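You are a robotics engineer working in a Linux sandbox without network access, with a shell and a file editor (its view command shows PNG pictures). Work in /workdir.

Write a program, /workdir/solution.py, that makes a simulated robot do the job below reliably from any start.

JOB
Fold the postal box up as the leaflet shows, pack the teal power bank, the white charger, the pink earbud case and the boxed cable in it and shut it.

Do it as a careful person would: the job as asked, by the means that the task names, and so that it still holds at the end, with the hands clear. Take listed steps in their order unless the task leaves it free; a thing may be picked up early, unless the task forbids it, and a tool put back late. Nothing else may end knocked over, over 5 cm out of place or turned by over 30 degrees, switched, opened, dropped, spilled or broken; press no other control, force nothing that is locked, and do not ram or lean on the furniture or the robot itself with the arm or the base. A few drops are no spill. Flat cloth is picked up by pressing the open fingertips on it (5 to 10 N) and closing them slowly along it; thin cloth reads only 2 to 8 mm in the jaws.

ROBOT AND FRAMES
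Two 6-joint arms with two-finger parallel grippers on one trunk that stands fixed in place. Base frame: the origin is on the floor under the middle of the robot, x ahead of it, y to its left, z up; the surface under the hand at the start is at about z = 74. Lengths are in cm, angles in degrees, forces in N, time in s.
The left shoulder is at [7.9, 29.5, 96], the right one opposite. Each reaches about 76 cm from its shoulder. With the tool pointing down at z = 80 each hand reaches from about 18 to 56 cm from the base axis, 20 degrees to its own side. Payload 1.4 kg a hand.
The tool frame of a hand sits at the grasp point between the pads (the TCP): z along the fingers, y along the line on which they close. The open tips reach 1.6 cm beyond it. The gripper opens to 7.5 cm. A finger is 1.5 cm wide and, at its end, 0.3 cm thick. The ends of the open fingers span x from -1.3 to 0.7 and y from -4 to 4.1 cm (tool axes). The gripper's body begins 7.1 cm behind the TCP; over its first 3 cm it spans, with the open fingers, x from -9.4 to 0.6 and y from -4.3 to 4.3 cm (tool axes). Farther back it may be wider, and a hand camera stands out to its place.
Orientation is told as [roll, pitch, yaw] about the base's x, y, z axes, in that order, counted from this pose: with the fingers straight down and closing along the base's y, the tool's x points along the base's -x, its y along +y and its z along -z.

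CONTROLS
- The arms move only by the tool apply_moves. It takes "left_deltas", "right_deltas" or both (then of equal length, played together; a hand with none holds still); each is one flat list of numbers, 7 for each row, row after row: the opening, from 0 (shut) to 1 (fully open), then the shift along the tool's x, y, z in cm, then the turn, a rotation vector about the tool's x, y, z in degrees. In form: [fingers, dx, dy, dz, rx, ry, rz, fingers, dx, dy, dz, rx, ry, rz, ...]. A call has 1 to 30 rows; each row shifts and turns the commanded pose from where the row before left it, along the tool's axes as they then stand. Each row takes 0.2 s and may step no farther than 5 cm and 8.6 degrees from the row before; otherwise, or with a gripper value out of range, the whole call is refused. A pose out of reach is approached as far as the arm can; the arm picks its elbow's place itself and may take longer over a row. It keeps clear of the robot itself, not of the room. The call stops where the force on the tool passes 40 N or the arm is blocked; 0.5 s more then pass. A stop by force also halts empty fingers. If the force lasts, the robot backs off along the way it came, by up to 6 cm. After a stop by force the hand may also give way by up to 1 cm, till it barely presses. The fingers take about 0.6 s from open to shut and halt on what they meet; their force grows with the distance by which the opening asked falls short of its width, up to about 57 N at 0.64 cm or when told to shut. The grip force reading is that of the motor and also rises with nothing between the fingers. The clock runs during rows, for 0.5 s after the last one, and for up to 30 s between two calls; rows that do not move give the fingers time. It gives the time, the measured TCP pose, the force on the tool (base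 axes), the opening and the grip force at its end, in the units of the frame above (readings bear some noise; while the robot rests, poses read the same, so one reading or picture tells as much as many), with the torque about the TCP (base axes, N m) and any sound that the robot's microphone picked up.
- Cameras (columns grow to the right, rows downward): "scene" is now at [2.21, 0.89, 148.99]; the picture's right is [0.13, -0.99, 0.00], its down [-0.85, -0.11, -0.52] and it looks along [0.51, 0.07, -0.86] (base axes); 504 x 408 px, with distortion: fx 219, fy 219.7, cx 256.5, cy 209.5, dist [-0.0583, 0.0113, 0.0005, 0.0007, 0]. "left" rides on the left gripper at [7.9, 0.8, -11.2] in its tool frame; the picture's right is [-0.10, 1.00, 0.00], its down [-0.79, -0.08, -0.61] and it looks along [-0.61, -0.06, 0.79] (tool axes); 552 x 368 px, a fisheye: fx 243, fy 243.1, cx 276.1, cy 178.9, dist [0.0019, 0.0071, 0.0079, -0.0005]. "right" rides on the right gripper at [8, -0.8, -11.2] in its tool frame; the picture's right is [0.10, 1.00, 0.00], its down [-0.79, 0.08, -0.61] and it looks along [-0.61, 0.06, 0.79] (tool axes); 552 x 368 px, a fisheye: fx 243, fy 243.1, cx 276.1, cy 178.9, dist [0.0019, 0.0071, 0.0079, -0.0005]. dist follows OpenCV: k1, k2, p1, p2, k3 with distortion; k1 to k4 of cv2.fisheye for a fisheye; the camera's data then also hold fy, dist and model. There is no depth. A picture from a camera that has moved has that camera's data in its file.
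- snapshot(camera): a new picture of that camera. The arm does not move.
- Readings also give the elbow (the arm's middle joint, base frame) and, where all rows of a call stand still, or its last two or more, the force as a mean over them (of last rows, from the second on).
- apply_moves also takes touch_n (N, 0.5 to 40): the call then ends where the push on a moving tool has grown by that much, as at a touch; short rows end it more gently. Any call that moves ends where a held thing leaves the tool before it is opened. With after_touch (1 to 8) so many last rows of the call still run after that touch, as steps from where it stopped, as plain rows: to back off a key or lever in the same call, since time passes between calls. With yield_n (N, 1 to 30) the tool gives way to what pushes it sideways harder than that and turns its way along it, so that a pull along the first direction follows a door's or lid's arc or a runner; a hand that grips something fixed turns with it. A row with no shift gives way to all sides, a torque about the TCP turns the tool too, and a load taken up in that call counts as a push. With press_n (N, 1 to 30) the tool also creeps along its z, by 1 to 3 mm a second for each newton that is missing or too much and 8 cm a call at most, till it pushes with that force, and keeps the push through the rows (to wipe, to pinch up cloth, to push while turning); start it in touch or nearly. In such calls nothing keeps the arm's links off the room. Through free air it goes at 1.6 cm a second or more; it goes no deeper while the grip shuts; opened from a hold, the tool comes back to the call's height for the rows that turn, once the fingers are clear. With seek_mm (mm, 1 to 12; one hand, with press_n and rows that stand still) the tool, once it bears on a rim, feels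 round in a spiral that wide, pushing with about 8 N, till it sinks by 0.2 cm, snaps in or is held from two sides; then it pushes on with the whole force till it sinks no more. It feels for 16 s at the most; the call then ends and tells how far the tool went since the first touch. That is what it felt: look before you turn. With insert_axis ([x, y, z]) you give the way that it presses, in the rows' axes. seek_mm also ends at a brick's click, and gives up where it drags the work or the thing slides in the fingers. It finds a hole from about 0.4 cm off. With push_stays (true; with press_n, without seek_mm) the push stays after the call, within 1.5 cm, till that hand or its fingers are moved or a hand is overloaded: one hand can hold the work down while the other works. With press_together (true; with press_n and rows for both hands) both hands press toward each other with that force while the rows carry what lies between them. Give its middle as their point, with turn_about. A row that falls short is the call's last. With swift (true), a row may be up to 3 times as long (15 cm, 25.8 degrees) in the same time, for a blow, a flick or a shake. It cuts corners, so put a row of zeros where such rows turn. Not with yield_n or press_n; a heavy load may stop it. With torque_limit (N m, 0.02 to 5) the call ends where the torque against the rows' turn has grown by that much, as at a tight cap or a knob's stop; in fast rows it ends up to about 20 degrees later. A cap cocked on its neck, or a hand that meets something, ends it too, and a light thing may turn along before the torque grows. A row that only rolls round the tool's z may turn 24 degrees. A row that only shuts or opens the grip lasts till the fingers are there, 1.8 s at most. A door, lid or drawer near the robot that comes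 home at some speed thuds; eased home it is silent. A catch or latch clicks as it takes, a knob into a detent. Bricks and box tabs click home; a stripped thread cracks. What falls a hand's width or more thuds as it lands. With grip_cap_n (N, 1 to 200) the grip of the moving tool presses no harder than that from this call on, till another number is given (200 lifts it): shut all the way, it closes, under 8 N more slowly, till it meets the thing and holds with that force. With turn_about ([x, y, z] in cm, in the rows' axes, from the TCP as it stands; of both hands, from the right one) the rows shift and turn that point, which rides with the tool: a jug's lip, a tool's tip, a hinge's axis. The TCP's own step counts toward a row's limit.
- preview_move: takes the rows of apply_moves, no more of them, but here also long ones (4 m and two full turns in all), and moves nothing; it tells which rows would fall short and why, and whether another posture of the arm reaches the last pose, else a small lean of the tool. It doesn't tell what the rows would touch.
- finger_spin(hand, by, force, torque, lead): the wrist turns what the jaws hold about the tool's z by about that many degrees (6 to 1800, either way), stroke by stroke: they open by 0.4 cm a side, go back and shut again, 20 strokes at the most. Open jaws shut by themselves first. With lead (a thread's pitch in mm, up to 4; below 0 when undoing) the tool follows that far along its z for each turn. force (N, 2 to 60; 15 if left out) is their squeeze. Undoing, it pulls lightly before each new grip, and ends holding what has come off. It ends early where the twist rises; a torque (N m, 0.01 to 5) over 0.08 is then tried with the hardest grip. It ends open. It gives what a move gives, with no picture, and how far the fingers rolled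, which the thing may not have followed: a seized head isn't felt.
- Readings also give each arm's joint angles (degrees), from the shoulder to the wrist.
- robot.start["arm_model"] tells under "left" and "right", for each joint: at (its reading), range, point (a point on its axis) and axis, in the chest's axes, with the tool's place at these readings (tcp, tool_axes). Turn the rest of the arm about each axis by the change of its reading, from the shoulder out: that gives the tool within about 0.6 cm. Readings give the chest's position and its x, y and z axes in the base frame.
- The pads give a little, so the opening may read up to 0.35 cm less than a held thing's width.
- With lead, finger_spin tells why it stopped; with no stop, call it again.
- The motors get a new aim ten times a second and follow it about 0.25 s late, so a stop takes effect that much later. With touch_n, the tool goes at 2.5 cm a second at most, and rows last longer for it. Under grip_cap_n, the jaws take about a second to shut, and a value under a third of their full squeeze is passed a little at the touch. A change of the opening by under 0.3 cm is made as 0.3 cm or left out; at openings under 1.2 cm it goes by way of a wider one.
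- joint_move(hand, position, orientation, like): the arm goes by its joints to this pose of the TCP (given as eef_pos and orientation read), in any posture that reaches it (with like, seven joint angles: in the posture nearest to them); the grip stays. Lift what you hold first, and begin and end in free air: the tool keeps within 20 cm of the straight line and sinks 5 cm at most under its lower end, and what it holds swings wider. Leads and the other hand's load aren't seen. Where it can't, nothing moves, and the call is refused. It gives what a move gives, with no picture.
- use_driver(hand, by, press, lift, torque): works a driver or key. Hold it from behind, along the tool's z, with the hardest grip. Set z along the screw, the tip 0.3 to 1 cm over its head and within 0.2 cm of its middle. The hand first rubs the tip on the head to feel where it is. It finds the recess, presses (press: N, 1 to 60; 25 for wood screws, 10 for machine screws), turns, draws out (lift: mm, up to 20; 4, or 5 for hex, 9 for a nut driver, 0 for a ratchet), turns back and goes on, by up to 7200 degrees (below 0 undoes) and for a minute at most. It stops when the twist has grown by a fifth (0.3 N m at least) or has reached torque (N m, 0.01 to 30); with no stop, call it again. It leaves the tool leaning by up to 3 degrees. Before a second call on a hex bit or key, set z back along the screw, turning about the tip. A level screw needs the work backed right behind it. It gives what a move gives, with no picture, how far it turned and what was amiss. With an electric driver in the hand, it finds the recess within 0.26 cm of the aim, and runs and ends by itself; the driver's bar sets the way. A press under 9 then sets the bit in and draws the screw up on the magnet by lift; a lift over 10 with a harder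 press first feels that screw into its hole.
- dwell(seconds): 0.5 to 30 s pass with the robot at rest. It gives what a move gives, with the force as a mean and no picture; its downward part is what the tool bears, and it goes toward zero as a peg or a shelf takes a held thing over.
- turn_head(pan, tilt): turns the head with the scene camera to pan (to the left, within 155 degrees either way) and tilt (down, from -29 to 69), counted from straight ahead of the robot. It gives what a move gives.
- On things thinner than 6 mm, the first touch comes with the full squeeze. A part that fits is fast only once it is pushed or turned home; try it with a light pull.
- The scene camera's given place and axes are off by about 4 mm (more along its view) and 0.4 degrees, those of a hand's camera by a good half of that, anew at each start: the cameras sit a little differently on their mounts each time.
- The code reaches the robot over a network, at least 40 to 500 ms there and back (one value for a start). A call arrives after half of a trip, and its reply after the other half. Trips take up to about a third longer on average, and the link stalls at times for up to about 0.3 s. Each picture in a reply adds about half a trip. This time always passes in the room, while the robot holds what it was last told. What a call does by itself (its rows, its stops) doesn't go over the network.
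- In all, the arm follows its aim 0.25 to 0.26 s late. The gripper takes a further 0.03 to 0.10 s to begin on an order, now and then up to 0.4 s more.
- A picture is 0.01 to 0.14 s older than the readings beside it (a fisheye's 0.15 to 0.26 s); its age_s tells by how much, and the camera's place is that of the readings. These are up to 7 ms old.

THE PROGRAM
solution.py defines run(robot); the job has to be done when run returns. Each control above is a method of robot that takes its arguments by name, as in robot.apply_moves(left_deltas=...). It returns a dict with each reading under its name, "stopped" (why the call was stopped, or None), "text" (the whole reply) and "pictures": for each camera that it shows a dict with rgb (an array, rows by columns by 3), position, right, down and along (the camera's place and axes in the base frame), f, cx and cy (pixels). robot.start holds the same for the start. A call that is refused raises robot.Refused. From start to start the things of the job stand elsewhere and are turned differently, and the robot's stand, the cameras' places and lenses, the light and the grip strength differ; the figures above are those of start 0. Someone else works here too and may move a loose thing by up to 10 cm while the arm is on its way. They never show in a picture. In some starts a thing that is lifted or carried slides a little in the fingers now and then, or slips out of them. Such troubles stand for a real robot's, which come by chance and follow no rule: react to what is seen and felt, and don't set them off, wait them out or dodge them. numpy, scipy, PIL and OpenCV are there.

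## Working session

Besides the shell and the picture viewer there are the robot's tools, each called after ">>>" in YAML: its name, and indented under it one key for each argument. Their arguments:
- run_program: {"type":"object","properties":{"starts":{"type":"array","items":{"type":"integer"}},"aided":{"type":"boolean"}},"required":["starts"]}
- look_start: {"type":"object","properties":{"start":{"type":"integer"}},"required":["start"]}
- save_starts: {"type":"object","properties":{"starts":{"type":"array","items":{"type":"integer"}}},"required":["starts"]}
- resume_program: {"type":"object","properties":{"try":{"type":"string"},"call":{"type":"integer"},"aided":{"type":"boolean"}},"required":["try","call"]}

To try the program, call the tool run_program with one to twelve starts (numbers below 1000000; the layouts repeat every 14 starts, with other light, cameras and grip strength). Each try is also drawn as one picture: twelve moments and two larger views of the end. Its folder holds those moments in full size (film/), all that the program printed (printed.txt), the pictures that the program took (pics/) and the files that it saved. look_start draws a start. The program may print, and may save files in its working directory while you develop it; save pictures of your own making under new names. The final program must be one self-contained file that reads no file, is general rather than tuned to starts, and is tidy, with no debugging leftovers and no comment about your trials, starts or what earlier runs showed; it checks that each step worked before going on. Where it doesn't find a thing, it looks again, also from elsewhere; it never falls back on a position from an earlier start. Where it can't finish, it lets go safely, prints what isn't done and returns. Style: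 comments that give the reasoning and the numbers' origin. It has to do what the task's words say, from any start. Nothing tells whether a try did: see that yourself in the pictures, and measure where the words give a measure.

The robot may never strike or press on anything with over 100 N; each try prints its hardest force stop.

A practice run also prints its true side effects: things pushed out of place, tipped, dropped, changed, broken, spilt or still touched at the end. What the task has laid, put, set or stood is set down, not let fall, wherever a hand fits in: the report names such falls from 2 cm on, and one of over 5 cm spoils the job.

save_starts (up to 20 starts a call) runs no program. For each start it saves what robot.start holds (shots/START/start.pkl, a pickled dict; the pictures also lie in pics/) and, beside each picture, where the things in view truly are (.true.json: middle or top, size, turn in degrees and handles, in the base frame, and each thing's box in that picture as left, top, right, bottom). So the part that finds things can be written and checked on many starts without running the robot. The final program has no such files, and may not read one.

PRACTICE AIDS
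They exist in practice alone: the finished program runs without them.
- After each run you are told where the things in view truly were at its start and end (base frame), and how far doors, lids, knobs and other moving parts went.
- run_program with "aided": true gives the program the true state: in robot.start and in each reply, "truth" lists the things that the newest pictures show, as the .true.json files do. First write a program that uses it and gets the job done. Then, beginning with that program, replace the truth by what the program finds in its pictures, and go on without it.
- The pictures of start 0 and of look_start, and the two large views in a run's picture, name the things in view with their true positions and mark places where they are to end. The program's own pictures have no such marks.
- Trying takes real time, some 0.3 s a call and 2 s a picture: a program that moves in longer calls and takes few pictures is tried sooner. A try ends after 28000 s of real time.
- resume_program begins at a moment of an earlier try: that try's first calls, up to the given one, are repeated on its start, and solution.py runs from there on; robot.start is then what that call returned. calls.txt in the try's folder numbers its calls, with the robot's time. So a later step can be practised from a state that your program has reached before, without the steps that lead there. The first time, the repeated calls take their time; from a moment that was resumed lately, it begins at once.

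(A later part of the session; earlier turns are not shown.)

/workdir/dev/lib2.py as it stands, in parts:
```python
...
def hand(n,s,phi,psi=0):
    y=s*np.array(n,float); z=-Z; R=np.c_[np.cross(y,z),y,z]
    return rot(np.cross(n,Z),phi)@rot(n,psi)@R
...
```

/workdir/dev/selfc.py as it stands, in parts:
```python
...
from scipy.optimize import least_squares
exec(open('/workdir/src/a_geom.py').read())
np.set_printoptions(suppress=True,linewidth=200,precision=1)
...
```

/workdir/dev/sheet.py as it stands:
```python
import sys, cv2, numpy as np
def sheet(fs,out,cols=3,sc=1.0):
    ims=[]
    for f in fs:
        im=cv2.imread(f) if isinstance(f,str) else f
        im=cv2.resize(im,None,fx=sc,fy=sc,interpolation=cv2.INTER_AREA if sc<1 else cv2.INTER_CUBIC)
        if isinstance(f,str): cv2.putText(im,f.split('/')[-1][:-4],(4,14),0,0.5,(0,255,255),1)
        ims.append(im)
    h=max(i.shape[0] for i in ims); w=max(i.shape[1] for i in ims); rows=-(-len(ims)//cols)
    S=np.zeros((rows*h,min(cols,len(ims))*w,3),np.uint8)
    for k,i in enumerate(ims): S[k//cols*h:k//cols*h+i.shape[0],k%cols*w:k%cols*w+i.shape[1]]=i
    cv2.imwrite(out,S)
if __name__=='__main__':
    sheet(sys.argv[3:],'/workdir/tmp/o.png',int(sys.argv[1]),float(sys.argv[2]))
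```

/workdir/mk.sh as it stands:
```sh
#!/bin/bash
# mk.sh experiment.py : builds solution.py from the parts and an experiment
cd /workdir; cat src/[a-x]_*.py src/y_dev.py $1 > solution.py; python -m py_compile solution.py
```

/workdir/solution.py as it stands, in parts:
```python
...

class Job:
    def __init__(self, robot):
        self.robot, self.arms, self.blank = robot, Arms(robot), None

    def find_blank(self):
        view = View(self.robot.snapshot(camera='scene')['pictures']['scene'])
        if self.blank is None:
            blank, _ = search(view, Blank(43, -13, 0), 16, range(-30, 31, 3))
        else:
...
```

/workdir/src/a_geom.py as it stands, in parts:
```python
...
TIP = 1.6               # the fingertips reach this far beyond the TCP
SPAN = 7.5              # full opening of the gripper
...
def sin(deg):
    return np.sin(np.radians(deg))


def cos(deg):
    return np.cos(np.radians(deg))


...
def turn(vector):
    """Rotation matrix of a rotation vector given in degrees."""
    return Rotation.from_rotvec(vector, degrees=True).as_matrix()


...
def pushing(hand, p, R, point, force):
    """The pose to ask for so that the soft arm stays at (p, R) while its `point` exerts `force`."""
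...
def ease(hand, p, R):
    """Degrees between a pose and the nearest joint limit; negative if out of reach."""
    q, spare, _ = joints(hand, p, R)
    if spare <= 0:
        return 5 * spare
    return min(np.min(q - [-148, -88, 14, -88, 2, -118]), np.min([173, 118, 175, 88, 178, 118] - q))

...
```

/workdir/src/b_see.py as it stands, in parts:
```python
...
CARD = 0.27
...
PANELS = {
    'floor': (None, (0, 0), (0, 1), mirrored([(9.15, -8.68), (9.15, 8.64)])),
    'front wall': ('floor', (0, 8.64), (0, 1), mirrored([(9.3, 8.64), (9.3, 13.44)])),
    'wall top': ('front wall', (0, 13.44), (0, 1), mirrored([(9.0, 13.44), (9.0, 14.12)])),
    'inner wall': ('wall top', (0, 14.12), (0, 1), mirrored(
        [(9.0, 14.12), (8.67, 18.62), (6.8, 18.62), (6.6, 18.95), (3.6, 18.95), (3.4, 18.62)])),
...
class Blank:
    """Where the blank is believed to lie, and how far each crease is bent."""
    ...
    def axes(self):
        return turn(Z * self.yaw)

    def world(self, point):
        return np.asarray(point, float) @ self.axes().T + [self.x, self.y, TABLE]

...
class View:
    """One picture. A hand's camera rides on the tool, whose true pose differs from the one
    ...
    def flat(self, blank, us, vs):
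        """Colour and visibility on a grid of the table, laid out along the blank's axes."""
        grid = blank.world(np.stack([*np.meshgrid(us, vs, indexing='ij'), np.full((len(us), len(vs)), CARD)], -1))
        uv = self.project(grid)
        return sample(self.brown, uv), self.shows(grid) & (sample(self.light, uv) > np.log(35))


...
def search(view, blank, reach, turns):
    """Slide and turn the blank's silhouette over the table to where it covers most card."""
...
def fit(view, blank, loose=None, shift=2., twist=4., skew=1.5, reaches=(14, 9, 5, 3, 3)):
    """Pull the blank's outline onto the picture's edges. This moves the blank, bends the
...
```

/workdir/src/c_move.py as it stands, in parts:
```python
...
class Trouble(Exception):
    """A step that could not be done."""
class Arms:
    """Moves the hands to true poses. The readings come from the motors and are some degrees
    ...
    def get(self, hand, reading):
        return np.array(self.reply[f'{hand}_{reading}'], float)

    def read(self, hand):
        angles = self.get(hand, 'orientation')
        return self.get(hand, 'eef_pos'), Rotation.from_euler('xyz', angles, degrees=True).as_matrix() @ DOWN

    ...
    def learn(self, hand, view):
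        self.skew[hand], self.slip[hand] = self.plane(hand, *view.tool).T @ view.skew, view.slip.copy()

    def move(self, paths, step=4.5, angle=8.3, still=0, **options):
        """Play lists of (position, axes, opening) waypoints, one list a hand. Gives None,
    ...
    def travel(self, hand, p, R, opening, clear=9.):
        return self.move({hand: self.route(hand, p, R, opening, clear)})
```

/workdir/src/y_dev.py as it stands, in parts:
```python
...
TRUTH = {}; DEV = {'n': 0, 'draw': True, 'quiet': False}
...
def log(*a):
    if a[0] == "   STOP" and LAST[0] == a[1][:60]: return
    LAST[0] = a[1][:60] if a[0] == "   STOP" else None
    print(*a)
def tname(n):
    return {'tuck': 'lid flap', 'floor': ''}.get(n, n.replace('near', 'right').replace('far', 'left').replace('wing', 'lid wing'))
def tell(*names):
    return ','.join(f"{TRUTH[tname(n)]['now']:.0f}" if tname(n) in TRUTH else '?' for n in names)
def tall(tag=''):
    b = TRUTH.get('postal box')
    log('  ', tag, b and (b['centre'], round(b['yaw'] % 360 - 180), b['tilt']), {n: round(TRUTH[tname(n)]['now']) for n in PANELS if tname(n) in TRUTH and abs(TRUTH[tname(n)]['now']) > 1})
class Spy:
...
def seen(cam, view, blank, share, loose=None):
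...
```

```bash
cd /workdir; cat > src/d_crease.py <<'EOF'
# ---------------------------------------------------------------- creasing
# Card springs back by about half, so a flap that has to stand upright is first folded nearly
# flat. One hand does that: its inner finger holds the card down behind the crease, its outer
# finger takes the flap's edge, and the hand rolls inward while the jaws close.

def springs_back_to(peak):
    """Where a crease comes to rest after a bend to `peak` degrees (measured on this card)."""
    return max(0., 0.57 * (peak - 10))


def straddle(out, side, roll, lean=0.):
    """Tool axes with the jaws across a crease whose flap points along `out`: rolled inward
    about the crease by `roll`, leaning along it by `lean`; `side` picks the outer finger."""
    y = side * out
    return turn(np.cross(out, Z) * roll) @ turn(out * lean) @ np.c_[np.cross(Z, y), y, -Z]


def chord(radius, angle, inset):
    """Length and slope of the line from the inner fingertip to a point on the flap's outer face."""
    x = radius * cos(angle) + CARD / 2 * sin(angle) + inset
    z = radius * sin(angle) - CARD / 2 * (1 + cos(angle))
    return np.hypot(x, z), np.degrees(np.arctan2(z, x))


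def stroke_plan(length, inset, start, end, first_roll, most_roll):
    """(flap angle, roll, opening) steps of one stroke. The edge sticks to the outer pad until
    the two meet at about 60 degrees; from there on it slides, and closing alone folds the
    flap. Past 90 degrees the outer fingertip pushes on the flap's face."""
    size, slope = chord(length, start, inset)
    on_pad, steps = size * sin(slope - first_roll), []
    lever = max(0.6 * length, length - on_pad)
    for angle in np.arange(start, end + 0.5):
        size, slope = chord(length, angle, inset)
        up = np.interp(angle - start, [0, 35], [on_pad, length - lever])
        roll = min(most_roll, slope - np.degrees(np.arcsin(min(up / size, 1.))))
        if angle - roll < 90:
            if roll == most_roll and angle - roll < 55:
                break
            steps.append((angle, roll, size * cos(slope - roll) - 0.3))
            continue
        roll = min(most_roll, chord(lever, angle, inset)[1])
        if size * cos(slope - roll) < 0.4 or inset * sin(roll) < 1.3 * sin(angle - roll):
            break       # the edge would meet the inner finger, or the lever gets too short
        steps.append((angle, roll, (inset * sin(angle) + CARD / 2 * (1 + cos(angle))) / sin(angle - roll)))
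    return steps


# Flaps that are creased on the table: the point of the crease where the hand works, the
# flap's length, which finger is the outer one, and how far it is bent in the end.
FLAPS = {'near side': ((-9.15, -2), 4.85, 1, 165), 'far side': ((9.15, -2), 4.85, 1, 165),
         'near wing': ((-8.74, -23), 3.96, 1, 175), 'far wing': ((8.74, -23), 3.96, 1, 175),
         'tuck': ((0, -29.8), 4.1, -1, 170)}


class Job:
    def __init__(self, robot):
        self.robot, self.arms, self.blank = robot, Arms(robot), None

    def find_blank(self):
        view = View(self.robot.snapshot(camera='scene')['pictures']['scene'])
        if self.blank is None:
            blank, _ = search(view, Blank(43, -13, 0), 16, range(-30, 31, 3))
        else:
            blank, _ = search(view, self.blank, 12, range(-12, 13, 4))
        self.blank, share = fit(view, blank, reaches=(5, 3, 3))
        seen('scene', view, self.blank, share)  #D

    def look(self, hand, loose=None, first=False):
        """Place the blank afresh, as the hand's own camera sees it."""
        view = self.arms.view(hand)
        if first:
            blank, share = fit(view, self.blank, loose, 0.6, 0.5, 4., (28, 20, 14, 9, 5, 3, 3))
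        else:
            near, _ = search(view, self.blank, 4, (-4, 0, 4))
            blank, share = fit(view, near, loose, reaches=(20, 14, 9, 5, 3, 3))
        seen(hand, view, blank, share, loose)  #D
        self.blank = blank
        self.arms.learn(hand, view)
        return share

    def press(self, hand, place, force):
        """Come down on the pose `place(depth, force)` and trim the depth till the force is right."""
        arms, depth = self.arms, 0.
        arms.move({hand: [place(-1, 0)]}, step=1.5)
        arms.move({hand: [place(0, 0), place(0, 0.7 * force)]}, step=0.3)
        for _ in range(7):
            felt = arms.get(hand, 'ft_force')[2]
            if abs(felt - force) < 3:
                break
            depth += float(np.clip((force - felt) / 45, -0.4, 0.4))
            arms.move({hand: [place(depth, force)]})
        return depth

    def stroke(self, name, hand='right', force=16., most_roll=35.):
        """Bend one flap further, with one hand."""
        arms, out = self.arms, np.array([*PANELS[name][2], 0.])
        axis, (crease, length, side, peak) = np.cross(out, Z), FLAPS[name]

        def place(inset, roll, opening, depth, push=0., inner=1.):
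            """The pose with the inner fingertip `inset` behind the crease and `depth` into the
            card, pushing down with `push`, of which the inner finger bears the share `inner`."""
            R = self.blank.axes() @ straddle(out, side, roll)
            heel = np.array([0, -side * (opening / 2 + 0.28), TIP])
            spot = self.blank.world(np.array([*crease, CARD - depth]) - out * (inset + 0.28))
            load = spot + R[:, 1] * side * opening * (1 - inner)
            return (*pushing(hand, spot - R @ heel, R, load, -Z * push), opening)

        start = max(self.blank.bent[name], 0.)
        height = length * sin(start)
        inset = min(7.1 - length * cos(start) - CARD / 2 * sin(start), length + 0.5)
        # the outer fingertip has to get under the edge: down to the table, if need be
        roll = np.degrees((np.clip(height - 0.9, 0, 0.8) - CARD) / SPAN)
        inner = 0.5 if height < 0.9 else 1.
        arms.move({hand: [place(inset, roll, SPAN, -height - 1.5)]})
        depth = self.press(hand, lambda depth, push: place(inset, roll, SPAN, depth, push, inner), force)
        note = f'{name} from {start:.1f} d{inset:.1f} z{depth:.1f}'  #D
        if height < 0.5:
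            stride, last = 1.2, 0
            for _ in range(7):
                push, twist = (self.blank.axes().T @ arms.get(hand, k) for k in ('ft_force', 'ft_torque'))
                share = 0.5 - (100 * twist @ axis - TIP * push @ out) / (max(push[2], 5) * SPAN)
                note += f'({roll:.1f} {share:.1f})'  #D
                if 0.25 < share < 0.75:
                    break
                way = 1 if share < 0.5 else -1
                stride /= 2 if way == -last or 0.1 < share < 0.9 else 1
                roll, last = roll + way * stride, way
                depth += np.radians(way * stride) * SPAN / 2 + np.clip((force - push[2]) / 45, -0.3, 0.3)
                arms.move({hand: [place(inset, roll, SPAN, depth, force, inner)]})
        say = lambda: f" [g{arms.get(hand, 'grip_force'):.0f} w{arms.get(hand, 'gripper_width'):.2f} F{(self.blank.axes().T @ arms.get(hand, 'ft_force')) @ out:.0f},{arms.get(hand, 'ft_force')[2]:.0f}]"  #D
        steps = stroke_plan(length, inset, start, peak, roll, most_roll)
        opening = SPAN
        if steps[0][0] - steps[0][1] < 45:
            # take the edge, and make sure of it: on the pad it only holds by the squeeze
            for _ in range(4):
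                opening -= 0.32
                inset = min(inset, inset + opening - steps[0][2])
                arms.move({hand: [place(inset, roll, opening, depth, force, inner)]}, still=1)
                note += say()  #D
                if arms.get(hand, 'grip_force') > 5 and opening < 7:
                    break
            steps = stroke_plan(length, inset, start, peak, roll, most_roll)
        path = []
        if height < 0.35:
            # with the edge at the very tip there is no room to slip: close in every row
            for k in range(1, 5):
                opening -= 0.32
                path.append(place(inset - 0.2 * k, roll + 8.3 * k - 4, opening, depth, force))
            angle, inset, roll = 38., inset - 0.8, roll + 29.2
        else:
            for step in steps:
                closer = step[2] < opening - 0.31
                if abs(step[1] - roll) > 7 or step[2] < opening - 0.45 or step is steps[-1]:
                    angle, roll, opening = step[0], step[1], step[2] if closer else opening
                    path.append(place(inset, roll, opening, depth, force))
        arms.move({hand: path}, angle=8.5)
        self.robot.snapshot(camera=hand); note += f' peak {tell(name)}/{angle:.0f} r{roll:.0f}' + say()  #D
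        self.blank.bent[name] = max(start, springs_back_to(angle))
        # let the flap come back between the jaws, then leave along the fingers
        back = [place(inset, roll, opening, depth)] if angle < 120 else []
        for a, r, w in steps[::-12]:
            if 110 < a < angle:
                back.append(place(inset, r, w, depth, force / 2))
        roll = min(most_roll, max(roll, 15.))
        p, R, _ = place(inset, roll, SPAN, -0.4)
        arms.move({hand: back + [place(inset, roll, SPAN, 0), (p, R, SPAN), (p + Z * (length + 1), R, SPAN)]}, step=2.5)
        log(note)  #D

    def inspect(self, name, hand='right', spread=8.):
        """Look at a flap from the inside, where its edge stands out against the table."""
        out, (crease, length, side, _) = np.array([*PANELS[name][2], 0.]), FLAPS[name]
        R = self.blank.axes() @ straddle(out, side, 0)
        inward = max(self.blank.bent[name], 0) / 12
        self.arms.travel(hand, self.blank.world(np.array([*crease, 8.5]) - out * (inward - 1)), R, SPAN, clear=6.5)
        return self.look(hand, {name: spread})

    def crease(self, name, enough):
        self.inspect(name)
        for _ in range(8):
            if self.blank.bent[name] >= enough:
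                return
            self.stroke(name)
            self.inspect(name)
            log(f'      -> {tell(name)} seen {self.blank.bent[name]:.0f}')  #D


EOF
python - <<'EOF'
exec(open('/workdir/src/a_geom.py').read()); CARD=0.27
s=open('/workdir/src/d_crease.py').read(); exec(s[:s.index('class Job')])
for L,end in((4.85,165),(3.96,175)):
  for st in (8,16,30,45,60,75):
    d=min(7.1-L*cos(st)-.135*sin(st),L+.5); r=np.degrees((np.clip(L*sin(st)-.9,0,.8)-.27)/7.5)
    P=stroke_plan(L,d,st,end,r,35); print(L,st,round(d,1),' '.join(f'{a:.0f}:{r:.0f},{w:.1f}' for a,r,w in P[::15]+P[-1:]))
EOF
cat > tmp/e.py <<'EOF'
def run(robot):
    job = Job(Spy(robot)); job.find_blank(); job.look('right', first=True); DEV.update(quiet=True)
    for n in ('near side', 'near wing', 'tuck'):
        job.crease(n, 84)
    tall()
EOF
./mk.sh tmp/e.py
```

```text
4.85 8 2.3 8:-2,6.8 23:8,6.7 38:18,6.4 53:29,6.1 61:34,5.9
4.85 16 2.4 16:1,6.8 31:11,6.6 46:21,6.3 61:31,6.0 66:35,5.8
4.85 30 2.8 30:4,6.9 45:13,6.6 60:22,6.2 75:31,5.6 81:35,5.4
4.85 45 3.6 45:4,7.0 60:14,6.6 75:25,6.1 90:33,5.4 105:35,4.3 120:35,3.1 135:35,2.6 150:35,2.0 156:35,1.7
4.85 60 4.6 60:4,7.1 75:15,6.6 90:26,6.0 105:33,5.1 120:35,3.9 135:35,3.3 150:34,2.5 164:24,2.0
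4.85 75 5.3 75:4,6.7 90:15,6.2 105:26,5.5 120:31,4.5 135:31,3.9 150:26,3.2 165:16,2.7 165:16,2.7
3.96 8 3.2 8:-2,6.8 23:6,6.7 38:14,6.4 53:23,6.1 68:31,5.6 75:35,5.3
3.96 16 3.3 16:-1,6.8 31:7,6.6 46:15,6.3 61:23,5.9 76:31,5.3 83:35,5.0
3.96 30 3.6 30:4,6.9 45:12,6.6 60:19,6.1 75:26,5.6 90:32,4.9 105:35,4.1 120:35,3.1 135:35,2.6 150:35,2.0 165:35,1.2 165:35,1.2
3.96 45 4.2 45:4,7.0 60:12,6.5 75:20,6.0 90:26,5.3 105:30,4.4 120:32,3.5 135:32,3.1 150:28,2.5 165:17,2.0 171:11,1.9
3.96 60 4.5 60:4,6.5 75:13,6.0 90:23,5.4 105:28,4.6 120:30,3.6 135:30,3.3 150:25,2.7 165:16,2.3 175:6,2.1
3.96 75 4.5 75:4,5.6 90:15,5.1 105:26,4.5 120:30,3.6 135:30,3.3 150:25,2.7 165:16,2.3 175:6,2.1
```

>>> run_program:
  starts: [0]
  aided: true

```text
start 0: the program ran to its end; ended at 371 s after 311 calls; force stops 1, the hardest at 40 N; side effects: none; picture: runs/041_start0/film.png
truly, at the start (base frame, cm): postal box middle [42.1, -12.9, 74.1], turned 176.0 degrees; teal power bank middle [62.7, 11.8, 75.7], turned 148.0 degrees; postal box inside top [42.0, -13.1, 74.3], turned 176.0 degrees; white charger middle [55.9, 16.0, 75.7], turned 148.0 degrees; pink earbud case middle [49.6, 20.0, 75.7], turned 148.0 degrees; boxed cable middle [42.8, 24.2, 75.6], turned 148.0 degrees; postal box right side middle [30.5, -12.1, 74.1], turned to 0.0 degrees (shut 90.0, open 0.0); postal box right front ear middle [31.3, -0.9, 74.1], turned to -0.0 degrees (shut 90.0, open 0.0); postal box front wall middle [42.8, -1.8, 74.1], turned to -0.0 degrees (shut 90.0, open 0.0); postal box wall top middle [43.0, 0.9, 74.1], turned to -0.0 degrees (shut 90.0, open 0.0); postal box inner wall middle [43.2, 3.6, 74.1], turned to 0.0 degrees (shut 90.0, open 0.0); postal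 box right back ear middle [29.8, -23.1, 74.1], turned to 0.0 degrees (shut 90.0, open 0.0); postal box back wall middle [41.3, -23.9, 74.1], turned to -0.0 degrees (shut 90.0, open 0.0); work tray middle [52.9, 18.4, 74.3], turned 148.0 degrees; postal box left side middle [53.6, -13.7, 74.1], turned to 0.0 degrees (shut 90.0, open 0.0); postal box left front ear middle [54.4, -2.5, 74.1], turned to -0.0 degrees (shut 90.0, open 0.0)
truly, at the end (base frame, cm): postal box middle [33.3, -17.3, 74.2], turned 174.0 degrees; teal power bank middle [62.7, 11.8, 75.7], turned 148.0 degrees; postal box inside top [33.2, -17.5, 74.3], turned 174.0 degrees; white charger middle [55.9, 16.0, 75.7], turned 148.0 degrees; pink earbud case middle [49.6, 20.0, 75.7], turned 148.0 degrees; boxed cable middle [42.8, 24.2, 75.6], turned 148.0 degrees; postal box lid middle [31.0, -38.8, 74.1], turned to 0.0 degrees (shut 90.0, open 0.0); postal box lid flap middle [30.0, -48.9, 74.2], turned to 0.5 degrees (shut 90.0, open 0.0); postal box right lid wing middle [20.5, -38.0, 74.4], turned to 6.9 degrees (shut 90.0, open 0.0); postal box left lid wing middle [41.5, -40.2, 74.2], turned to 0.4 degrees (shut 90.0, open 0.0); postal box back wall middle [32.1, -28.3, 74.2], turned to -0.0 degrees (shut 90.0, open 0.0); postal box right back ear middle [20.6, -27.1, 74.4], turned to 0.2 degrees (shut 90.0, open 0.0); postal box left back ear middle [43.6, -29.5, 74.2], turned to 0.3 degrees (shut 90.0, open 0.0); postal box right side middle [21.8, -16.1, 74.4], turned to 6.3 degrees (shut 90.0, open 0.0); postal box left side middle [44.8, -18.5, 74.2], turned to 0.4 degrees (shut 90.0, open 0.0); work tray middle [52.9, 18.4, 74.3], turned 148.0 degrees
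truly, parts that move: postal box right side turns from 90 (shut) to 0 (open) degrees: 0 at the start, 0 to 6.8 on the way, 6.3 at the end; postal box right front ear turns from 90 (shut) to 0 (open) degrees: -0 at the start, -0 to 0.2 on the way, 0.1 at the end; postal box front wall turns from 90 (shut) to 0 (open) degrees: -0 at the start, -0 to 0.7 on the way, 0.2 at the end; postal box wall top turns from 90 (shut) to 0 (open) degrees: -0 at the start, -0 to -0 on the way, -0 at the end; postal box inner wall turns from 90 (shut) to 0 (open) degrees: 0 at the start, -0.1 to 0 on the way, -0 at the end; postal box right back ear turns from 90 (shut) to 0 (open) degrees: 0 at the start, 0 to 0.3 on the way, 0.2 at the end; postal box back wall turns from 90 (shut) to 0 (open) degrees: -0 at the start, -0.5 to 0.2 on the way, -0 at the end; postal box left side turns from 90 (shut) to 0 (open) degrees: 0 at the start, 0 to 0.5 on the way, 0.4 at the end
en 23
near side from 23.1 d2.6 z0.0 [g0 w7.16 F0,19] [g0 w6.83 F2,18] [g0 w6.53 F-0,19] [g0 w6.24 F-1,18] peak 3/63 r35 [g0 w5.24 F-8,26]
      -> 3 seen 9
near side from 9.0 d2.3 z0.1 [g1 w7.21 F4,15] [g1 w6.94 F4,19] [g16 w6.80 F4,21] peak 7/61 r35 [g0 w5.64 F-5,22]
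      -> 7 seen 27
near side from 26.7 d2.7 z0.2 [g0 w7.18 F2,17] [g0 w6.83 F2,16] [g0 w6.53 F-2,19] [g1 w6.24 F-2,18] peak 6/68 r35 [g0 w5.27 F-8,26]
      -> 6 seen 33
near side from 33.5 d3.0 z0.1 [g0 w7.13 F1,19] [g0 w6.80 F2,19] [g0 w6.51 F-0,17] [g1 w6.21 F-4,14] peak 6/75 r35 [g0 w4.81 F-9,27]
      -> 6 seen 39
   STOP stopped in row 3 (right hand): the force on the tool passed its limit at 40 N (the readings are from after the stop); the commanded pose is now the me
near wing from 1.6 d3.1 z0.0(-2.1 1.1)(-3.3 -0.0)(-2.7 0.0)(-2.1 1.1)(-2.4 0.5) [g0 w7.16 F3,16] [g7 w6.99 F3,17] peak 0/38 r27 [g0 w5.89 F0,7]
      -> 0 seen 9
near wing from 8.9 d3.2 z-0.1 [g0 w7.13 F4,22] [g15 w7.07 F3,17] peak 8/76 r35 [g0 w5.51 F-5,23]
      -> 8 seen 32
near wing from 32.5 d3.7 z-0.3 [g0 w7.18 F1,16] [g0 w6.86 F1,17] [g0 w6.56 F-1,16] [g0 w6.26 F-3,11] peak 7/86 r35 [g0 w4.46 F-10,28]
      -> 7 seen 41
near wing from 41.1 d4.0 z-0.4 [g0 w7.13 F1,15] [g0 w6.83 F1,15] [g0 w6.51 F-0,15] [g1 w6.21 F-2,10] peak 7/154 r35 [g0 w1.54 F-6,19]
      -> 7 seen 66
near wing from 65.7 d4.5 z-0.3 peak 7/175 r6 [g0 w2.08 F1,8]
      -> 7 seen 73
near wing from 73.3 d4.5 z0.0 peak 7/175 r5 [g0 w2.08 F-0,13]
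      -> 7 seen 76
near wing from 76.1 d4.5 z0.2 peak 7/175 r5 [g0 w2.35 F0,14]
      -> 7 seen 94
tuck from 0.0 d3.0 z0.0(-2.1 1.0)(-3.3 0.0)(-2.7 0.2)(-2.4 0.8)(-2.5 0.6) [g5 w7.26 F2,16] [g8 w6.99 F2,18] peak 0/38 r27 [g0 w5.48 F1,4]
      -> 0 seen 10
tuck from 9.9 d3.0 z0.0 [g0 w7.18 F3,19] [g8 w7.02 F5,20] peak 0/75 r35 [g0 w5.56 F3,7]
      -> 0 seen 35
tuck from 34.7 d3.7 z0.1 [g0 w7.13 F1,18] [g0 w6.83 F1,18] [g0 w6.51 F0,17] [g1 w6.24 F-2,14] peak 0/87 r35 [g0 w4.48 F-8,22]
      -> 0 seen 42
tuck from 42.4 d4.0 z0.1 [g0 w7.16 F1,19] [g0 w6.83 F0,16] [g0 w6.53 F-1,16] [g1 w6.26 F-3,15] peak 0/151 r35 [g0 w1.51 F-3,15]
      -> 0 seen 61
tuck from 60.6 d4.6 z0.2 peak 0/170 r11 [g0 w2.46 F1,10]
      -> 0 seen 60
tuck from 60.3 d4.6 z0.2 peak 0/170 r11 [g0 w2.40 F0,12]
      -> 0 seen 61
tuck from 61.4 d4.6 z0.3 peak 0/170 r11 [g0 w2.40 F1,14]
      -> 0 seen 61
tuck from 61.3 d4.6 z0.2 peak 0/170 r11 [g0 w2.48 F1,12]
      -> 0 seen 60
    ([33.3, -17.3, 74.2], -6, 0) {'near side': 6, 'near wing': 7}
```

```bash
cd /workdir; cut -c1-220 runs/041_start0/printed.txt | head -12; python dev/sheet.py 2 1 runs/041_start0/v004.jpg runs/041_start0/v006.jpg
```

```text
  v1 s 0.88 at 41.7,-12.8,-4 err[-0.4  0.1 -0.1]
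  v2 r 0.98 at 42.5,-13.7,-4 err[ 0.4 -0.8 -0. ] [ 2.3 -4.2 -2.5] [-0.2  0.2  0.1]
near side from 0.0 d2.2 z0.2(-2.1 0.7) [g1 w7.21 F4,16] [g15 w7.18 F5,18] peak 0/38 r27 [g0 w5.45 F-3,20]
      -> 0 seen 2
near side from 2.2 d2.2 z0.0(-2.1 0.1)(-0.9 1.0)(-1.5 1.0)(-2.1 0.1)(-1.8 0.1)(-1.5 0.6) [g0 w7.45 F3,14] [g13 w7.07 F5,14] peak 3/38 r28 [g0 w5.51 F-3,20]
      -> 3 seen 6
   STOP right hand out of reach, approached as far as the arm can: row 5 (row 5: joint 4 at its end (1 is at the shoulder); short by 0.9 cm and 0.0 degrees)
near side from 5.7 d2.3 z0.1(-2.1 0.3) [g2 w7.24 F4,17] [g12 w7.05 F5,17] peak 4/59 r35 [g0 w5.86 F-3,21]
      -> 4 seen 24
   STOP right hand out of reach, approached as far as the arm can: row 6 (row 6: joint 4 at its end (1 is at the shoulder); short by 2.0 cm and 0.0 degrees)
near side from 23.9 d2.6 z0.1 [g0 w7.16 F1,17] [g0 w6.83 F1,17] [g0 w6.51 F0,16] [g0 w6.21 F-1,16] peak 3/64 r35 [g0 w5.24 F-8,25]
      -> 3 seen 23
```

View /workdir/tmp/o.png

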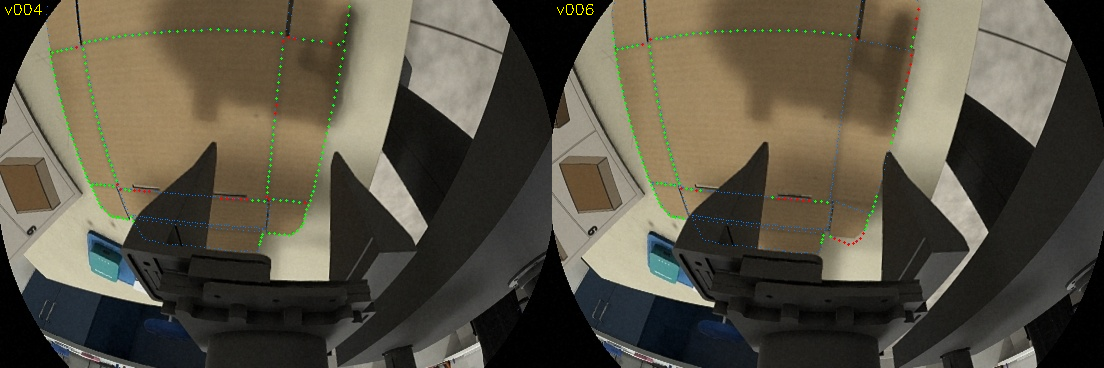

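```bash
cd /workdir; python - <<'EOF'
s=open('src/d_crease.py').read()
a=s.index("        path = []\n        if height < 0.35"); b=s.index("        self.robot.snapshot(camera=hand); note +=")
new='''        first, angle = roll, start
        for k in range(DEV['steps']):
            roll += DEV['dr']
            if arms.get(hand, 'grip_force') < DEV['g']:
                opening -= 0.32; inset -= 0.25
            depth += np.clip((force - arms.get(hand, 'ft_force')[2]) / 45, -0.3, 0.3)
            arms.move({hand: [place(inset, roll, opening, depth, force)]}, angle=8.5)
            self.robot.snapshot(camera=hand); note += f'\\n     r{roll:.0f} z{depth:.2f} {tell(name)}' + say()
            if TRUTH[tname(name)]['now'] < start + 0.5 * (roll - first) - 2: break
'''
open('src/d_crease.py','w').write(s[:a]+new+s[b:])
open('tmp/d_old.py','w').write(s)
EOF
cat > tmp/e.py <<'EOF'
def run(robot):
    job = Job(Spy(robot)); job.find_blank(); job.look('right', first=True); DEV.update(quiet=True, steps=7, dr=4, g=8)
    for n in ('near side', 'near wing', 'tuck'):
        job.inspect(n, spread=0.1); job.stroke(n, force=20); job.robot.snapshot(camera='right'); job.blank.bent[n] = TRUTH[tname(n)]['now']
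    tall()
EOF
./mk.sh tmp/e.py
```

```text
(no output)
```

>>> run_program:
  starts: [0]
  aided: true

```text
start 0: the program ran to its end; ended at 56 s after 67 calls; force stops 0; side effects: none; picture: runs/042_start0/film.png
truly, at the start (base frame, cm): postal box middle [42.1, -12.9, 74.1], turned 176.0 degrees; teal power bank middle [62.7, 11.8, 75.7], turned 148.0 degrees; postal box inside top [42.0, -13.1, 74.3], turned 176.0 degrees; white charger middle [55.9, 16.0, 75.7], turned 148.0 degrees; pink earbud case middle [49.6, 20.0, 75.7], turned 148.0 degrees; boxed cable middle [42.8, 24.2, 75.6], turned 148.0 degrees; postal box right side middle [30.5, -12.1, 74.1], turned to 0.0 degrees (shut 90.0, open 0.0); postal box right front ear middle [31.3, -0.9, 74.1], turned to -0.0 degrees (shut 90.0, open 0.0); postal box front wall middle [42.8, -1.8, 74.1], turned to -0.0 degrees (shut 90.0, open 0.0); postal box wall top middle [43.0, 0.9, 74.1], turned to -0.0 degrees (shut 90.0, open 0.0); postal box inner wall middle [43.2, 3.6, 74.1], turned to 0.0 degrees (shut 90.0, open 0.0); postal box right back ear middle [29.8, -23.1, 74.1], turned to 0.0 degrees (shut 90.0, open 0.0); postal box back wall middle [41.3, -23.9, 74.1], turned to -0.0 degrees (shut 90.0, open 0.0); work tray middle [52.9, 18.4, 74.3], turned 148.0 degrees; postal box left side middle [53.6, -13.7, 74.1], turned to 0.0 degrees (shut 90.0, open 0.0); postal box left front ear middle [54.4, -2.5, 74.1], turned to -0.0 degrees (shut 90.0, open 0.0)
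truly, at the end (base frame, cm): postal box middle [42.0, -12.8, 74.2], turned 176.0 degrees; teal power bank middle [62.7, 11.8, 75.7], turned 148.0 degrees; postal box inside top [42.0, -13.0, 74.3], turned 176.0 degrees; white charger middle [55.9, 16.0, 75.7], turned 148.0 degrees; pink earbud case middle [49.6, 20.0, 75.7], turned 148.0 degrees; boxed cable middle [42.8, 24.2, 75.6], turned 148.0 degrees; postal box lid flap middle [39.8, -44.5, 74.3], turned to 4.4 degrees (shut 90.0, open 0.0); postal box lid middle [40.5, -34.4, 74.1], turned to 0.1 degrees (shut 90.0, open 0.0); postal box right lid wing middle [30.0, -34.0, 74.3], turned to 5.1 degrees (shut 90.0, open 0.0); postal box left lid wing middle [51.0, -35.5, 74.2], turned to 0.2 degrees (shut 90.0, open 0.0); postal box back wall middle [41.2, -23.9, 74.2], turned to -0.1 degrees (shut 90.0, open 0.0); postal box right back ear middle [29.7, -23.0, 74.4], turned to 0.1 degrees (shut 90.0, open 0.0); postal box left back ear middle [52.8, -24.6, 74.2], turned to 0.1 degrees (shut 90.0, open 0.0); work tray middle [52.9, 18.4, 74.3], turned 148.0 degrees; postal box inner wall middle [43.2, 3.6, 74.2], turned to 0.0 degrees (shut 90.0, open 0.0); postal box right front ear middle [31.3, -0.8, 74.4], turned to 0.0 degrees (shut 90.0, open 0.0)
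truly, parts that move: postal box right side turns from 90 (shut) to 0 (open) degrees: 0 at the start, 0 to 24 on the way, 6.1 at the end; postal box right front ear turns from 90 (shut) to 0 (open) degrees: -0 at the start, -0 to -0 on the way, 0 at the end; postal box front wall turns from 90 (shut) to 0 (open) degrees: -0 at the start, -0 to -0 on the way, 0 at the end; postal box wall top turns from 90 (shut) to 0 (open) degrees: -0 at the start, -0 to -0 on the way, 0 at the end; postal box inner wall turns from 90 (shut) to 0 (open) degrees: 0 at the start, 0 to 0 on the way, 0 at the end; postal box right back ear turns from 90 (shut) to 0 (open) degrees: 0 at the start, 0 to 0.1 on the way, 0.1 at the end; postal box back wall turns from 90 (shut) to 0 (open) degrees: -0 at the start, -0.3 to 0.1 on the way, -0.1 at the end; postal box left side turns from 90 (shut) to 0 (open) degrees: 0 at the start, 0 to 0.1 on the way, 0.1 at the end
  v1 s 0.88 at 41.7,-12.8,-4 err[-0.4  0.1 -0.1]
  v2 r 0.98 at 42.5,-13.7,-4 err[ 0.4 -0.8 -0. ] [ 2.3 -4.2 -2.5] [-0.2  0.2  0.1]
near side from 0.0 d2.2 z0.2(-2.1 0.5) [g4 w7.26 F4,20] [g15 w7.10 F4,20]
     r2 z0.17 6 [g14 w7.10 F3,21]
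     r6 z0.15 12 [g12 w7.05 F4,22]
     r10 z0.10 18 [g9 w6.99 F3,20]
     r14 z0.11 24 [g5 w6.94 F2,22]
     r18 z0.07 6 [g0 w6.48 F-0,23] peak 6/0 r18 [g0 w6.48 F-0,23]
near wing from 0.0 d3.1 z0.0(-2.1 0.6) [g4 w7.24 F3,18] [g15 w7.07 F5,23]
     r2 z-0.05 9 [g12 w7.05 F3,22]
     r6 z-0.10 16 [g10 w7.02 F3,23]
     r10 z-0.17 22 [g6 w6.94 F2,20]
     r14 z-0.16 5 [g0 w6.51 F-0,22] peak 5/0 r14 [g0 w6.51 F-0,22]
tuck from 0.0 d3.0 z0.1(-2.1 0.5) [g6 w7.29 F1,20] [g4 w6.97 F4,20] [g15 w6.83 F2,20]
     r2 z0.10 7 [g14 w6.80 F2,18]
     r6 z0.14 14 [g12 w6.75 F3,20]
     r10 z0.14 22 [g7 w6.67 F2,19]
     r14 z0.16 4 [g0 w6.13 F-0,20] peak 4/0 r14 [g0 w6.13 F-0,20]
    ([42.0, -12.8, 74.2], -4, 0) {'tuck': 4, 'near side': 6, 'near wing': 5}
```

```bash
cd /workdir; python - <<'EOF'
s=open('src/d_crease.py').read()
s=s.replace('''            roll += DEV['dr']
            if arms.get(hand, 'grip_force') < DEV['g']:
                opening -= 0.32; inset -= 0.25
''','''            if arms.get(hand, 'grip_force') < DEV['g'] and k:
                opening -= 0.31; inset -= DEV['slide']
            else: roll += DEV['dr']
''').replace("note += f'\\n     r{roll:.0f} z{depth:.2f} {tell(name)}' + say()","note += f' r{roll:.0f}:{tell(name)}' + f\" g{arms.get(hand, 'grip_force'):.0f} w{arms.get(hand, 'gripper_width'):.2f} N{arms.get(hand, 'ft_force')[2]:.0f};\"")
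open('src/d_crease.py','w').write(s)
EOF
cat > tmp/e.py <<'EOF'
def run(robot):
    job = Job(Spy(robot)); job.find_blank(); job.look('right', first=True); DEV.update(quiet=True, steps=14, dr=3, g=9, slide=0.2)
    for n in ('near side', 'near wing', 'tuck'):
      for k in range(2):
        job.inspect(n, spread=0.1); job.stroke(n, force=20); job.robot.snapshot(camera='right'); job.blank.bent[n] = TRUTH[tname(n)]['now']
    tall()
EOF
./mk.sh tmp/e.py
```

```text
(no output)
```

>>> run_program:
  starts: [0]
  aided: true

```text
start 0: the program ran to its end; ended at 168 s after 223 calls; force stops 2, the hardest at 40 N; side effects: none; picture: runs/043_start0/film.png
truly, at the start (base frame, cm): postal box middle [42.1, -12.9, 74.1], turned 176.0 degrees; teal power bank middle [62.7, 11.8, 75.7], turned 148.0 degrees; postal box inside top [42.0, -13.1, 74.3], turned 176.0 degrees; white charger middle [55.9, 16.0, 75.7], turned 148.0 degrees; pink earbud case middle [49.6, 20.0, 75.7], turned 148.0 degrees; boxed cable middle [42.8, 24.2, 75.6], turned 148.0 degrees; postal box right side middle [30.5, -12.1, 74.1], turned to 0.0 degrees (shut 90.0, open 0.0); postal box right front ear middle [31.3, -0.9, 74.1], turned to -0.0 degrees (shut 90.0, open 0.0); postal box front wall middle [42.8, -1.8, 74.1], turned to -0.0 degrees (shut 90.0, open 0.0); postal box wall top middle [43.0, 0.9, 74.1], turned to -0.0 degrees (shut 90.0, open 0.0); postal box inner wall middle [43.2, 3.6, 74.1], turned to 0.0 degrees (shut 90.0, open 0.0); postal box right back ear middle [29.8, -23.1, 74.1], turned to 0.0 degrees (shut 90.0, open 0.0); postal box back wall middle [41.3, -23.9, 74.1], turned to -0.0 degrees (shut 90.0, open 0.0); work tray middle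 [52.9, 18.4, 74.3], turned 148.0 degrees; postal box left side middle [53.6, -13.7, 74.1], turned to 0.0 degrees (shut 90.0, open 0.0); postal box left front ear middle [54.4, -2.5, 74.1], turned to -0.0 degrees (shut 90.0, open 0.0)
truly, at the end (base frame, cm): postal box middle [42.0, -12.9, 74.2], turned 176.0 degrees; teal power bank middle [62.7, 11.8, 75.7], turned 148.0 degrees; postal box inside top [42.0, -13.0, 74.3], turned 176.0 degrees; white charger middle [55.9, 16.0, 75.7], turned 148.0 degrees; pink earbud case middle [49.6, 20.0, 75.7], turned 148.0 degrees; boxed cable middle [42.8, 24.2, 75.6], turned 148.0 degrees; postal box lid flap middle [39.8, -44.5, 74.4], turned to 8.7 degrees (shut 90.0, open 0.0); postal box lid middle [40.5, -34.5, 74.1], turned to 0.0 degrees (shut 90.0, open 0.0); postal box right lid wing middle [30.0, -34.0, 74.4], turned to 8.2 degrees (shut 90.0, open 0.0); postal box left lid wing middle [51.0, -35.5, 74.2], turned to 0.3 degrees (shut 90.0, open 0.0); postal box back wall middle [41.2, -23.9, 74.2], turned to -0.0 degrees (shut 90.0, open 0.0); postal box right back ear middle [29.7, -23.1, 74.4], turned to 0.0 degrees (shut 90.0, open 0.0); postal box left back ear middle [52.7, -24.7, 74.2], turned to 0.3 degrees (shut 90.0, open 0.0); work tray middle [52.9, 18.4, 74.3], turned 148.0 degrees; postal box inner wall middle [43.1, 3.6, 74.2], turned to -0.0 degrees (shut 90.0, open 0.0); postal box right front ear middle [31.3, -0.9, 74.4], turned to -0.0 degrees (shut 90.0, open 0.0)
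truly, parts that move: postal box right side turns from 90 (shut) to 0 (open) degrees: 0 at the start, 0 to 22.9 on the way, 6.7 at the end; postal box right front ear turns from 90 (shut) to 0 (open) degrees: -0 at the start, -0 to -0 on the way, -0 at the end; postal box front wall turns from 90 (shut) to 0 (open) degrees: -0 at the start, -0 to 0.3 on the way, 0.3 at the end; postal box wall top turns from 90 (shut) to 0 (open) degrees: -0 at the start, -0 to -0 on the way, 0 at the end; postal box inner wall turns from 90 (shut) to 0 (open) degrees: 0 at the start, 0 to 0 on the way, -0 at the end; postal box right back ear turns from 90 (shut) to 0 (open) degrees: 0 at the start, 0 to 0.2 on the way, 0 at the end; postal box back wall turns from 90 (shut) to 0 (open) degrees: -0 at the start, -0.4 to 0.2 on the way, -0 at the end; postal box left side turns from 90 (shut) to 0 (open) degrees: 0 at the start, 0 to 0 on the way, 0 at the end
 side from 0.0 d2.2 z0.2(-2.1 0.5) [g3 w7.24 F3,20] [g15 w7.10 F5,21] r1:5 g14 w7.10 N22; r4:9 g13 w7.05 N23; r7:14 g10 w7.02 N21; r10:19 g9 w6.99 N22; r13:23 g6 w6.94 N22; r13:21 g6 w6.64 N22; r13:6 g0 w6.21 N19; r13:6 g0 w5.86 N20; r13:6 g0 w5.54 N21; r13:6 g0 w5.21 N19; r13:6 g0 w4.89 N19; r13:6 g0 w4.56 N20; r13:6 g0 w4.56 N20; r13:6 g0 w4.05 N21; peak 6/0 r13 [g0 w4.05 F-2,21]
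   STOP stopped in row 1 (right hand): the force on the tool passed its limit at 40 N (the readings are from after the stop); the commanded pose is now the me
near side from 5.8 d2.3 z0.2(-2.1 0.5) [g0 w7.18 F5,21] [g15 w7.13 F4,20] r1:11 g13 w7.10 N24; r4:15 g11 w7.07 N22; r7:20 g9 w7.02 N21; r7:7 g0 w6.51 N1; peak 7/6 r7 [g0 w6.51 F1,1]
near wing from 0.0 d3.1 z-0.3(-2.1 1.1)(-3.3 -0.0)(-2.7 0.1)(-2.1 1.0)(-2.4 0.5) [g1 w7.21 F3,17] [g15 w7.18 F5,18] r1:6 g14 w7.16 N25; r4:12 g12 w7.13 N21; r7:17 g10 w7.07 N23; r10:23 g6 w7.02 N19; r10:6 g0 w6.48 N21; r10:6 g0 w6.16 N21; r10:6 g0 w5.83 N18; r10:6 g0 w5.51 N21; r10:6 g0 w5.18 N18; r10:6 g0 w4.86 N20; r10:6 g0 w4.56 N20; r10:6 g0 w4.56 N20; r10:6 g0 w4.05 N19; r10:6 g0 w3.75 N18; peak 6/0 r10 [g0 w3.75 F-2,18]
   STOP stopped in row 2 (right hand): the force on the tool passed its limit at 40 N (the readings are from after the stop); the commanded pose is now the me
near wing from 5.8 d3.1 z-0.2(-2.1 1.1)(-3.3 -0.0)(-2.7 0.0)(-2.1 1.0)(-2.4 0.8)(-2.5 0.8)(-2.6 0.8) [g0 w7.18 F3,4] [g2 w6.91 F3,20] [g12 w6.72 F2,16] r0:10 g11 w6.72 N24; r3:12 g11 w6.70 N20; r6:17 g8 w6.67 N22; r6:17 g13 w6.51 N20; r9:22 g10 w6.45 N21; r12:27 g7 w6.37 N21; r12:8 g0 w5.83 N22; peak 8/6 r12 [g0 w5.83 F-2,22]
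tuck from 0.0 d3.0 z0.1(-2.1 0.6) [g6 w7.29 F2,21] [g4 w6.99 F4,21] [g20 w6.89 F5,23] r1:5 g19 w6.89 N22; r4:11 g17 w6.83 N21; r7:16 g15 w6.80 N21; r10:22 g11 w6.72 N19; r13:28 g7 w6.67 N19; r13:8 g0 w6.21 N19; r13:8 g0 w5.89 N19; r13:8 g0 w5.56 N19; r13:8 g0 w5.24 N19; r13:8 g0 w4.89 N21; r13:8 g0 w4.59 N22; r13:8 g0 w4.27 N20; r13:8 g0 w3.97 N21; r13:8 g0 w3.67 N21; peak 8/0 r13 [g0 w3.67 F-3,21]
tuck from 7.8 d3.0 z0.2 [g7 w7.26 F3,22] [g4 w6.94 F4,22] [g15 w6.78 F4,21] r1:13 g14 w6.78 N23; r4:18 g11 w6.72 N22; r7:24 g7 w6.67 N20; r7:24 g8 w6.40 N20; r7:21 g3 w5.97 N18; r7:20 g11 w5.86 N20; r10:22 g11 w5.86 N21; r13:26 g8 w5.81 N20; r13:24 g3 w5.35 N18; r13:21 g3 w5.00 N18; r13:21 g10 w4.86 N20; r16:24 g8 w4.83 N21; r16:9 g0 w4.29 N19; peak 9/8 r16 [g0 w4.29 F-1,19]
    ([42.0, -12.9, 74.2], -4, 0) {'tuck': 9, 'near side': 7, 'near wing': 8}
```

```bash
cd /workdir; python - <<'EOF'
s=open('src/d_crease.py').read()
a=s.index("def stroke_plan"); b=s.index("# Flaps that are creased")
s=s[:a]+'''def folding(length, inset, end, most_roll):
    """(flap angle, roll, opening) steps in which the outer finger slides along the flap and
    folds it over: first its pad bears on the edge, then its tip on the flap's face."""
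    steps = []
    for angle in np.arange(40, end + 0.5):
        size, slope = chord(length, angle, inset)
        roll = min(most_roll, chord(0.62 * length, max(angle, 115), inset)[1])
        if angle - roll < 90:
            steps.append((angle, roll, size * cos(slope - roll)))
        elif size * cos(slope - roll) > 0.4 and inset * sin(roll) > 1.3 * sin(angle - roll) or angle > 160 and steps[-1][0] == angle - 1:
            steps.append((angle, roll, (inset * sin(angle) + CARD / 2 * (1 + cos(angle))) / sin(angle - roll)))
        else:
            break       # the edge would meet the inner finger, or the lever gets too short
    return steps


'''+s[b:]
a=s.index("    def stroke(self"); b=s.index("    def inspect(")
s=s[:a]+'''    def stroke(self, name, hand='right'):
        """Bend one flap further, with one hand."""
        arms, out = self.arms, np.array([*PANELS[name][2], 0.])
        axis, (crease, length, side, peak) = np.cross(out, Z), FLAPS[name]
        start = max(self.blank.bent[name], 0.)
        height, reach = length * sin(start), length * cos(start) + CARD / 2 * sin(start)
        # A closing step that makes the inner finger skid shakes the edge off a little. While
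        # the edge is at the very tip, the stroke must get by on one squeeze: close to the
        # crease, where the span from the inner finger to the edge hardly changes.
        low = height < 0.85
        inset = 1.3 if low else min(7.0 - reach, length + 0.5)
        opening = min(SPAN, inset + reach + 0.6 + start / 60)
        roll = np.degrees((np.clip(height - 0.9, 0, 0.8) - CARD) / opening)
        inner, depth = 0.5 if height < 0.9 else 1., 0.

        def place(sink, push):
            """The pose with the inner fingertip `sink` into the card, pushing down with `push`."""
            R = self.blank.axes() @ straddle(out, side, roll)
            heel = np.array([0, -side * (opening / 2 + 0.28), TIP])
            spot = self.blank.world(np.array([*crease, CARD - sink]) - out * (inset + 0.28))
            load = spot + R[:, 1] * side * opening * (1 - inner)
            return (*pushing(hand, spot - R @ heel, R, load, -Z * push), opening)

        def bear(push, before):
            """Go to the present pose; `before` is the push that should be felt now."""
            nonlocal depth
            depth += np.clip((before - arms.get(hand, 'ft_force')[2]) / 45, -0.3, 0.3)
            if arms.move({hand: [place(depth, push)]}, angle=8.5):
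                raise Trouble('the hand was stopped')
            self.robot.snapshot(camera=hand); NOTE.append(f"r{roll:.0f}:{tell(name)} g{arms.get(hand, 'grip_force'):.0f} w{arms.get(hand, 'gripper_width'):.1f} N{arms.get(hand, 'ft_force')[2]:.0f};")  #D
            return arms.get(hand, 'grip_force')

        most_roll = max(r for r in (20, 24, 28, 32, 36) for roll in [r] if r == 20 or ease(hand, *self.pose_of(name, r, inset)) > 6)
        arms.travel(hand, *place(-height - 1.5, 0), clear=height + 1.5)
        depth = self.press(hand, place, 17)
        NOTE[:] = [f'{name} from {start:.1f} d{inset:.1f} z{depth:.1f}']  #D
        if height < 0.5:
            stride, last = 1.2, 0
            for _ in range(7):
                push, twist = (self.blank.axes().T @ arms.get(hand, k) for k in ('ft_force', 'ft_torque'))
                share = 0.5 - (100 * twist @ axis - TIP * push @ out) / (max(push[2], 5) * opening)
                if 0.25 < share < 0.8:
                    break
                way = 1 if share < 0.5 else -1
                stride /= 2 if way == -last or 0.1 < share < 0.9 else 1
                roll, last = roll + way * stride, way
                depth += np.radians(way * stride) * opening / 2
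                bear(17, 17)
                NOTE[-1] = f'({roll:.1f})'  #D
        angle, path = start, []
        try:
            if start < 55:
                # take the edge under a light load, then squeeze: fingers that skid fast kick the arm
                bear(7, 17)
                opening = min(opening - 0.31, reach + inset - 0.05)
                squeeze = bear(7, 7)
                force = 17 if low else 24
                bear(force, arms.get(hand, 'ft_force')[2])
                for _ in range(4):
                    if squeeze > 9:
                        break
                    opening -= 0.31
                    squeeze = bear(force, force)
                if start < 30:
                    inset = arms.get(hand, 'gripper_width') + squeeze / 200 - reach
                size, slope = chord(length, start, inset)
                on_pad, inner = size * sin(slope - roll), 1.
                while roll < most_roll and angle - roll < 65 and opening > 3:
                    if squeeze > 3.5:
                        roll = min(most_roll, roll + (6 if squeeze > 9 else 3.5))
                    elif low:
                        break
                    else:
                        opening -= 0.31
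                    squeeze, force = bear(24, force), 24
                    if squeeze > 1.5:
                        angle = max(a for a in np.arange(start, 130) for size, slope in [chord(length, a, inset)]
                                    if a == start or size * sin(slope - roll) < on_pad)
            if angle - roll > 42:
                for step in folding(length, inset, peak, most_roll):
                    if step[0] > angle and (step[2] < opening - 0.31 or abs(step[1] - roll) > 7 and step[0] > 120 or step[0] == peak):
                        roll += np.clip(step[1] - roll, -8, 8)
                        opening = step[2] if step[2] < opening - 0.31 else opening
                        squeeze = bear(20, 20)
                        if squeeze > 18 and step[0] - roll < 70:
                            break
                        angle = step[0]
                        path.append(place(depth, 8))
        except Trouble as trouble:
            NOTE.append(str(trouble))  #D
        self.blank.bent[name] = max(start, springs_back_to(angle))
        # let the flap come back between the jaws, then leave along the fingers
        path = path[::-3][:max(0, int(angle - 110) // 20)] + [place(depth, 0)]
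        roll, opening = min(roll, most_roll), SPAN
        roll = max(roll, 20.) if angle > 100 else roll
        path += [place(0, 0), place(-length - 1, 0)]
        arms.move({hand: path}, step=2.5)
        log(*NOTE, f'peak {angle:.0f}')  #D

    def pose_of(self, name, roll, inset):
        out, (crease, _, side, _) = np.array([*PANELS[name][2], 0.]), FLAPS[name]
        R = self.blank.axes() @ straddle(out, side, roll)
        return self.blank.world(np.array([*crease, 0]) - out * inset) - R @ [0, -side * 2, TIP], R

'''+s[b:]
s=s.replace("    def crease(self, name, enough):\n        self.inspect(name)","    def crease(self, name, enough):\n        self.inspect(name, spread=0.1)").replace("""            self.inspect(name)
            log(f'      -> {tell(name)} seen {self.blank.bent[name]:.0f}')  #D""","""            self.inspect(name, spread=0.1)
            log(f'      -> {tell(name)} expected {self.blank.bent[name]:.0f}'); self.blank.bent[name] = TRUTH[tname(name)]['now']  #D""")
s=s.replace("most_roll = max(r for r in (20, 24, 28, 32, 36) for roll in [r] if r == 20","most_roll = max(r for r in (20, 24, 28, 32, 36) if r == 20")
open('src/d_crease.py','w').write(s)
EOF
echo "NOTE = []" >> src/y_dev.py
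cat > tmp/e.py <<'EOF'
def run(robot):
    job = Job(Spy(robot)); job.find_blank(); job.look('right', first=True); DEV.update(quiet=True)
    for n in ('near wing', 'near side'):
        job.crease(n, 84)
    tall()
EOF
./mk.sh tmp/e.py
```

```text
(no output)
```

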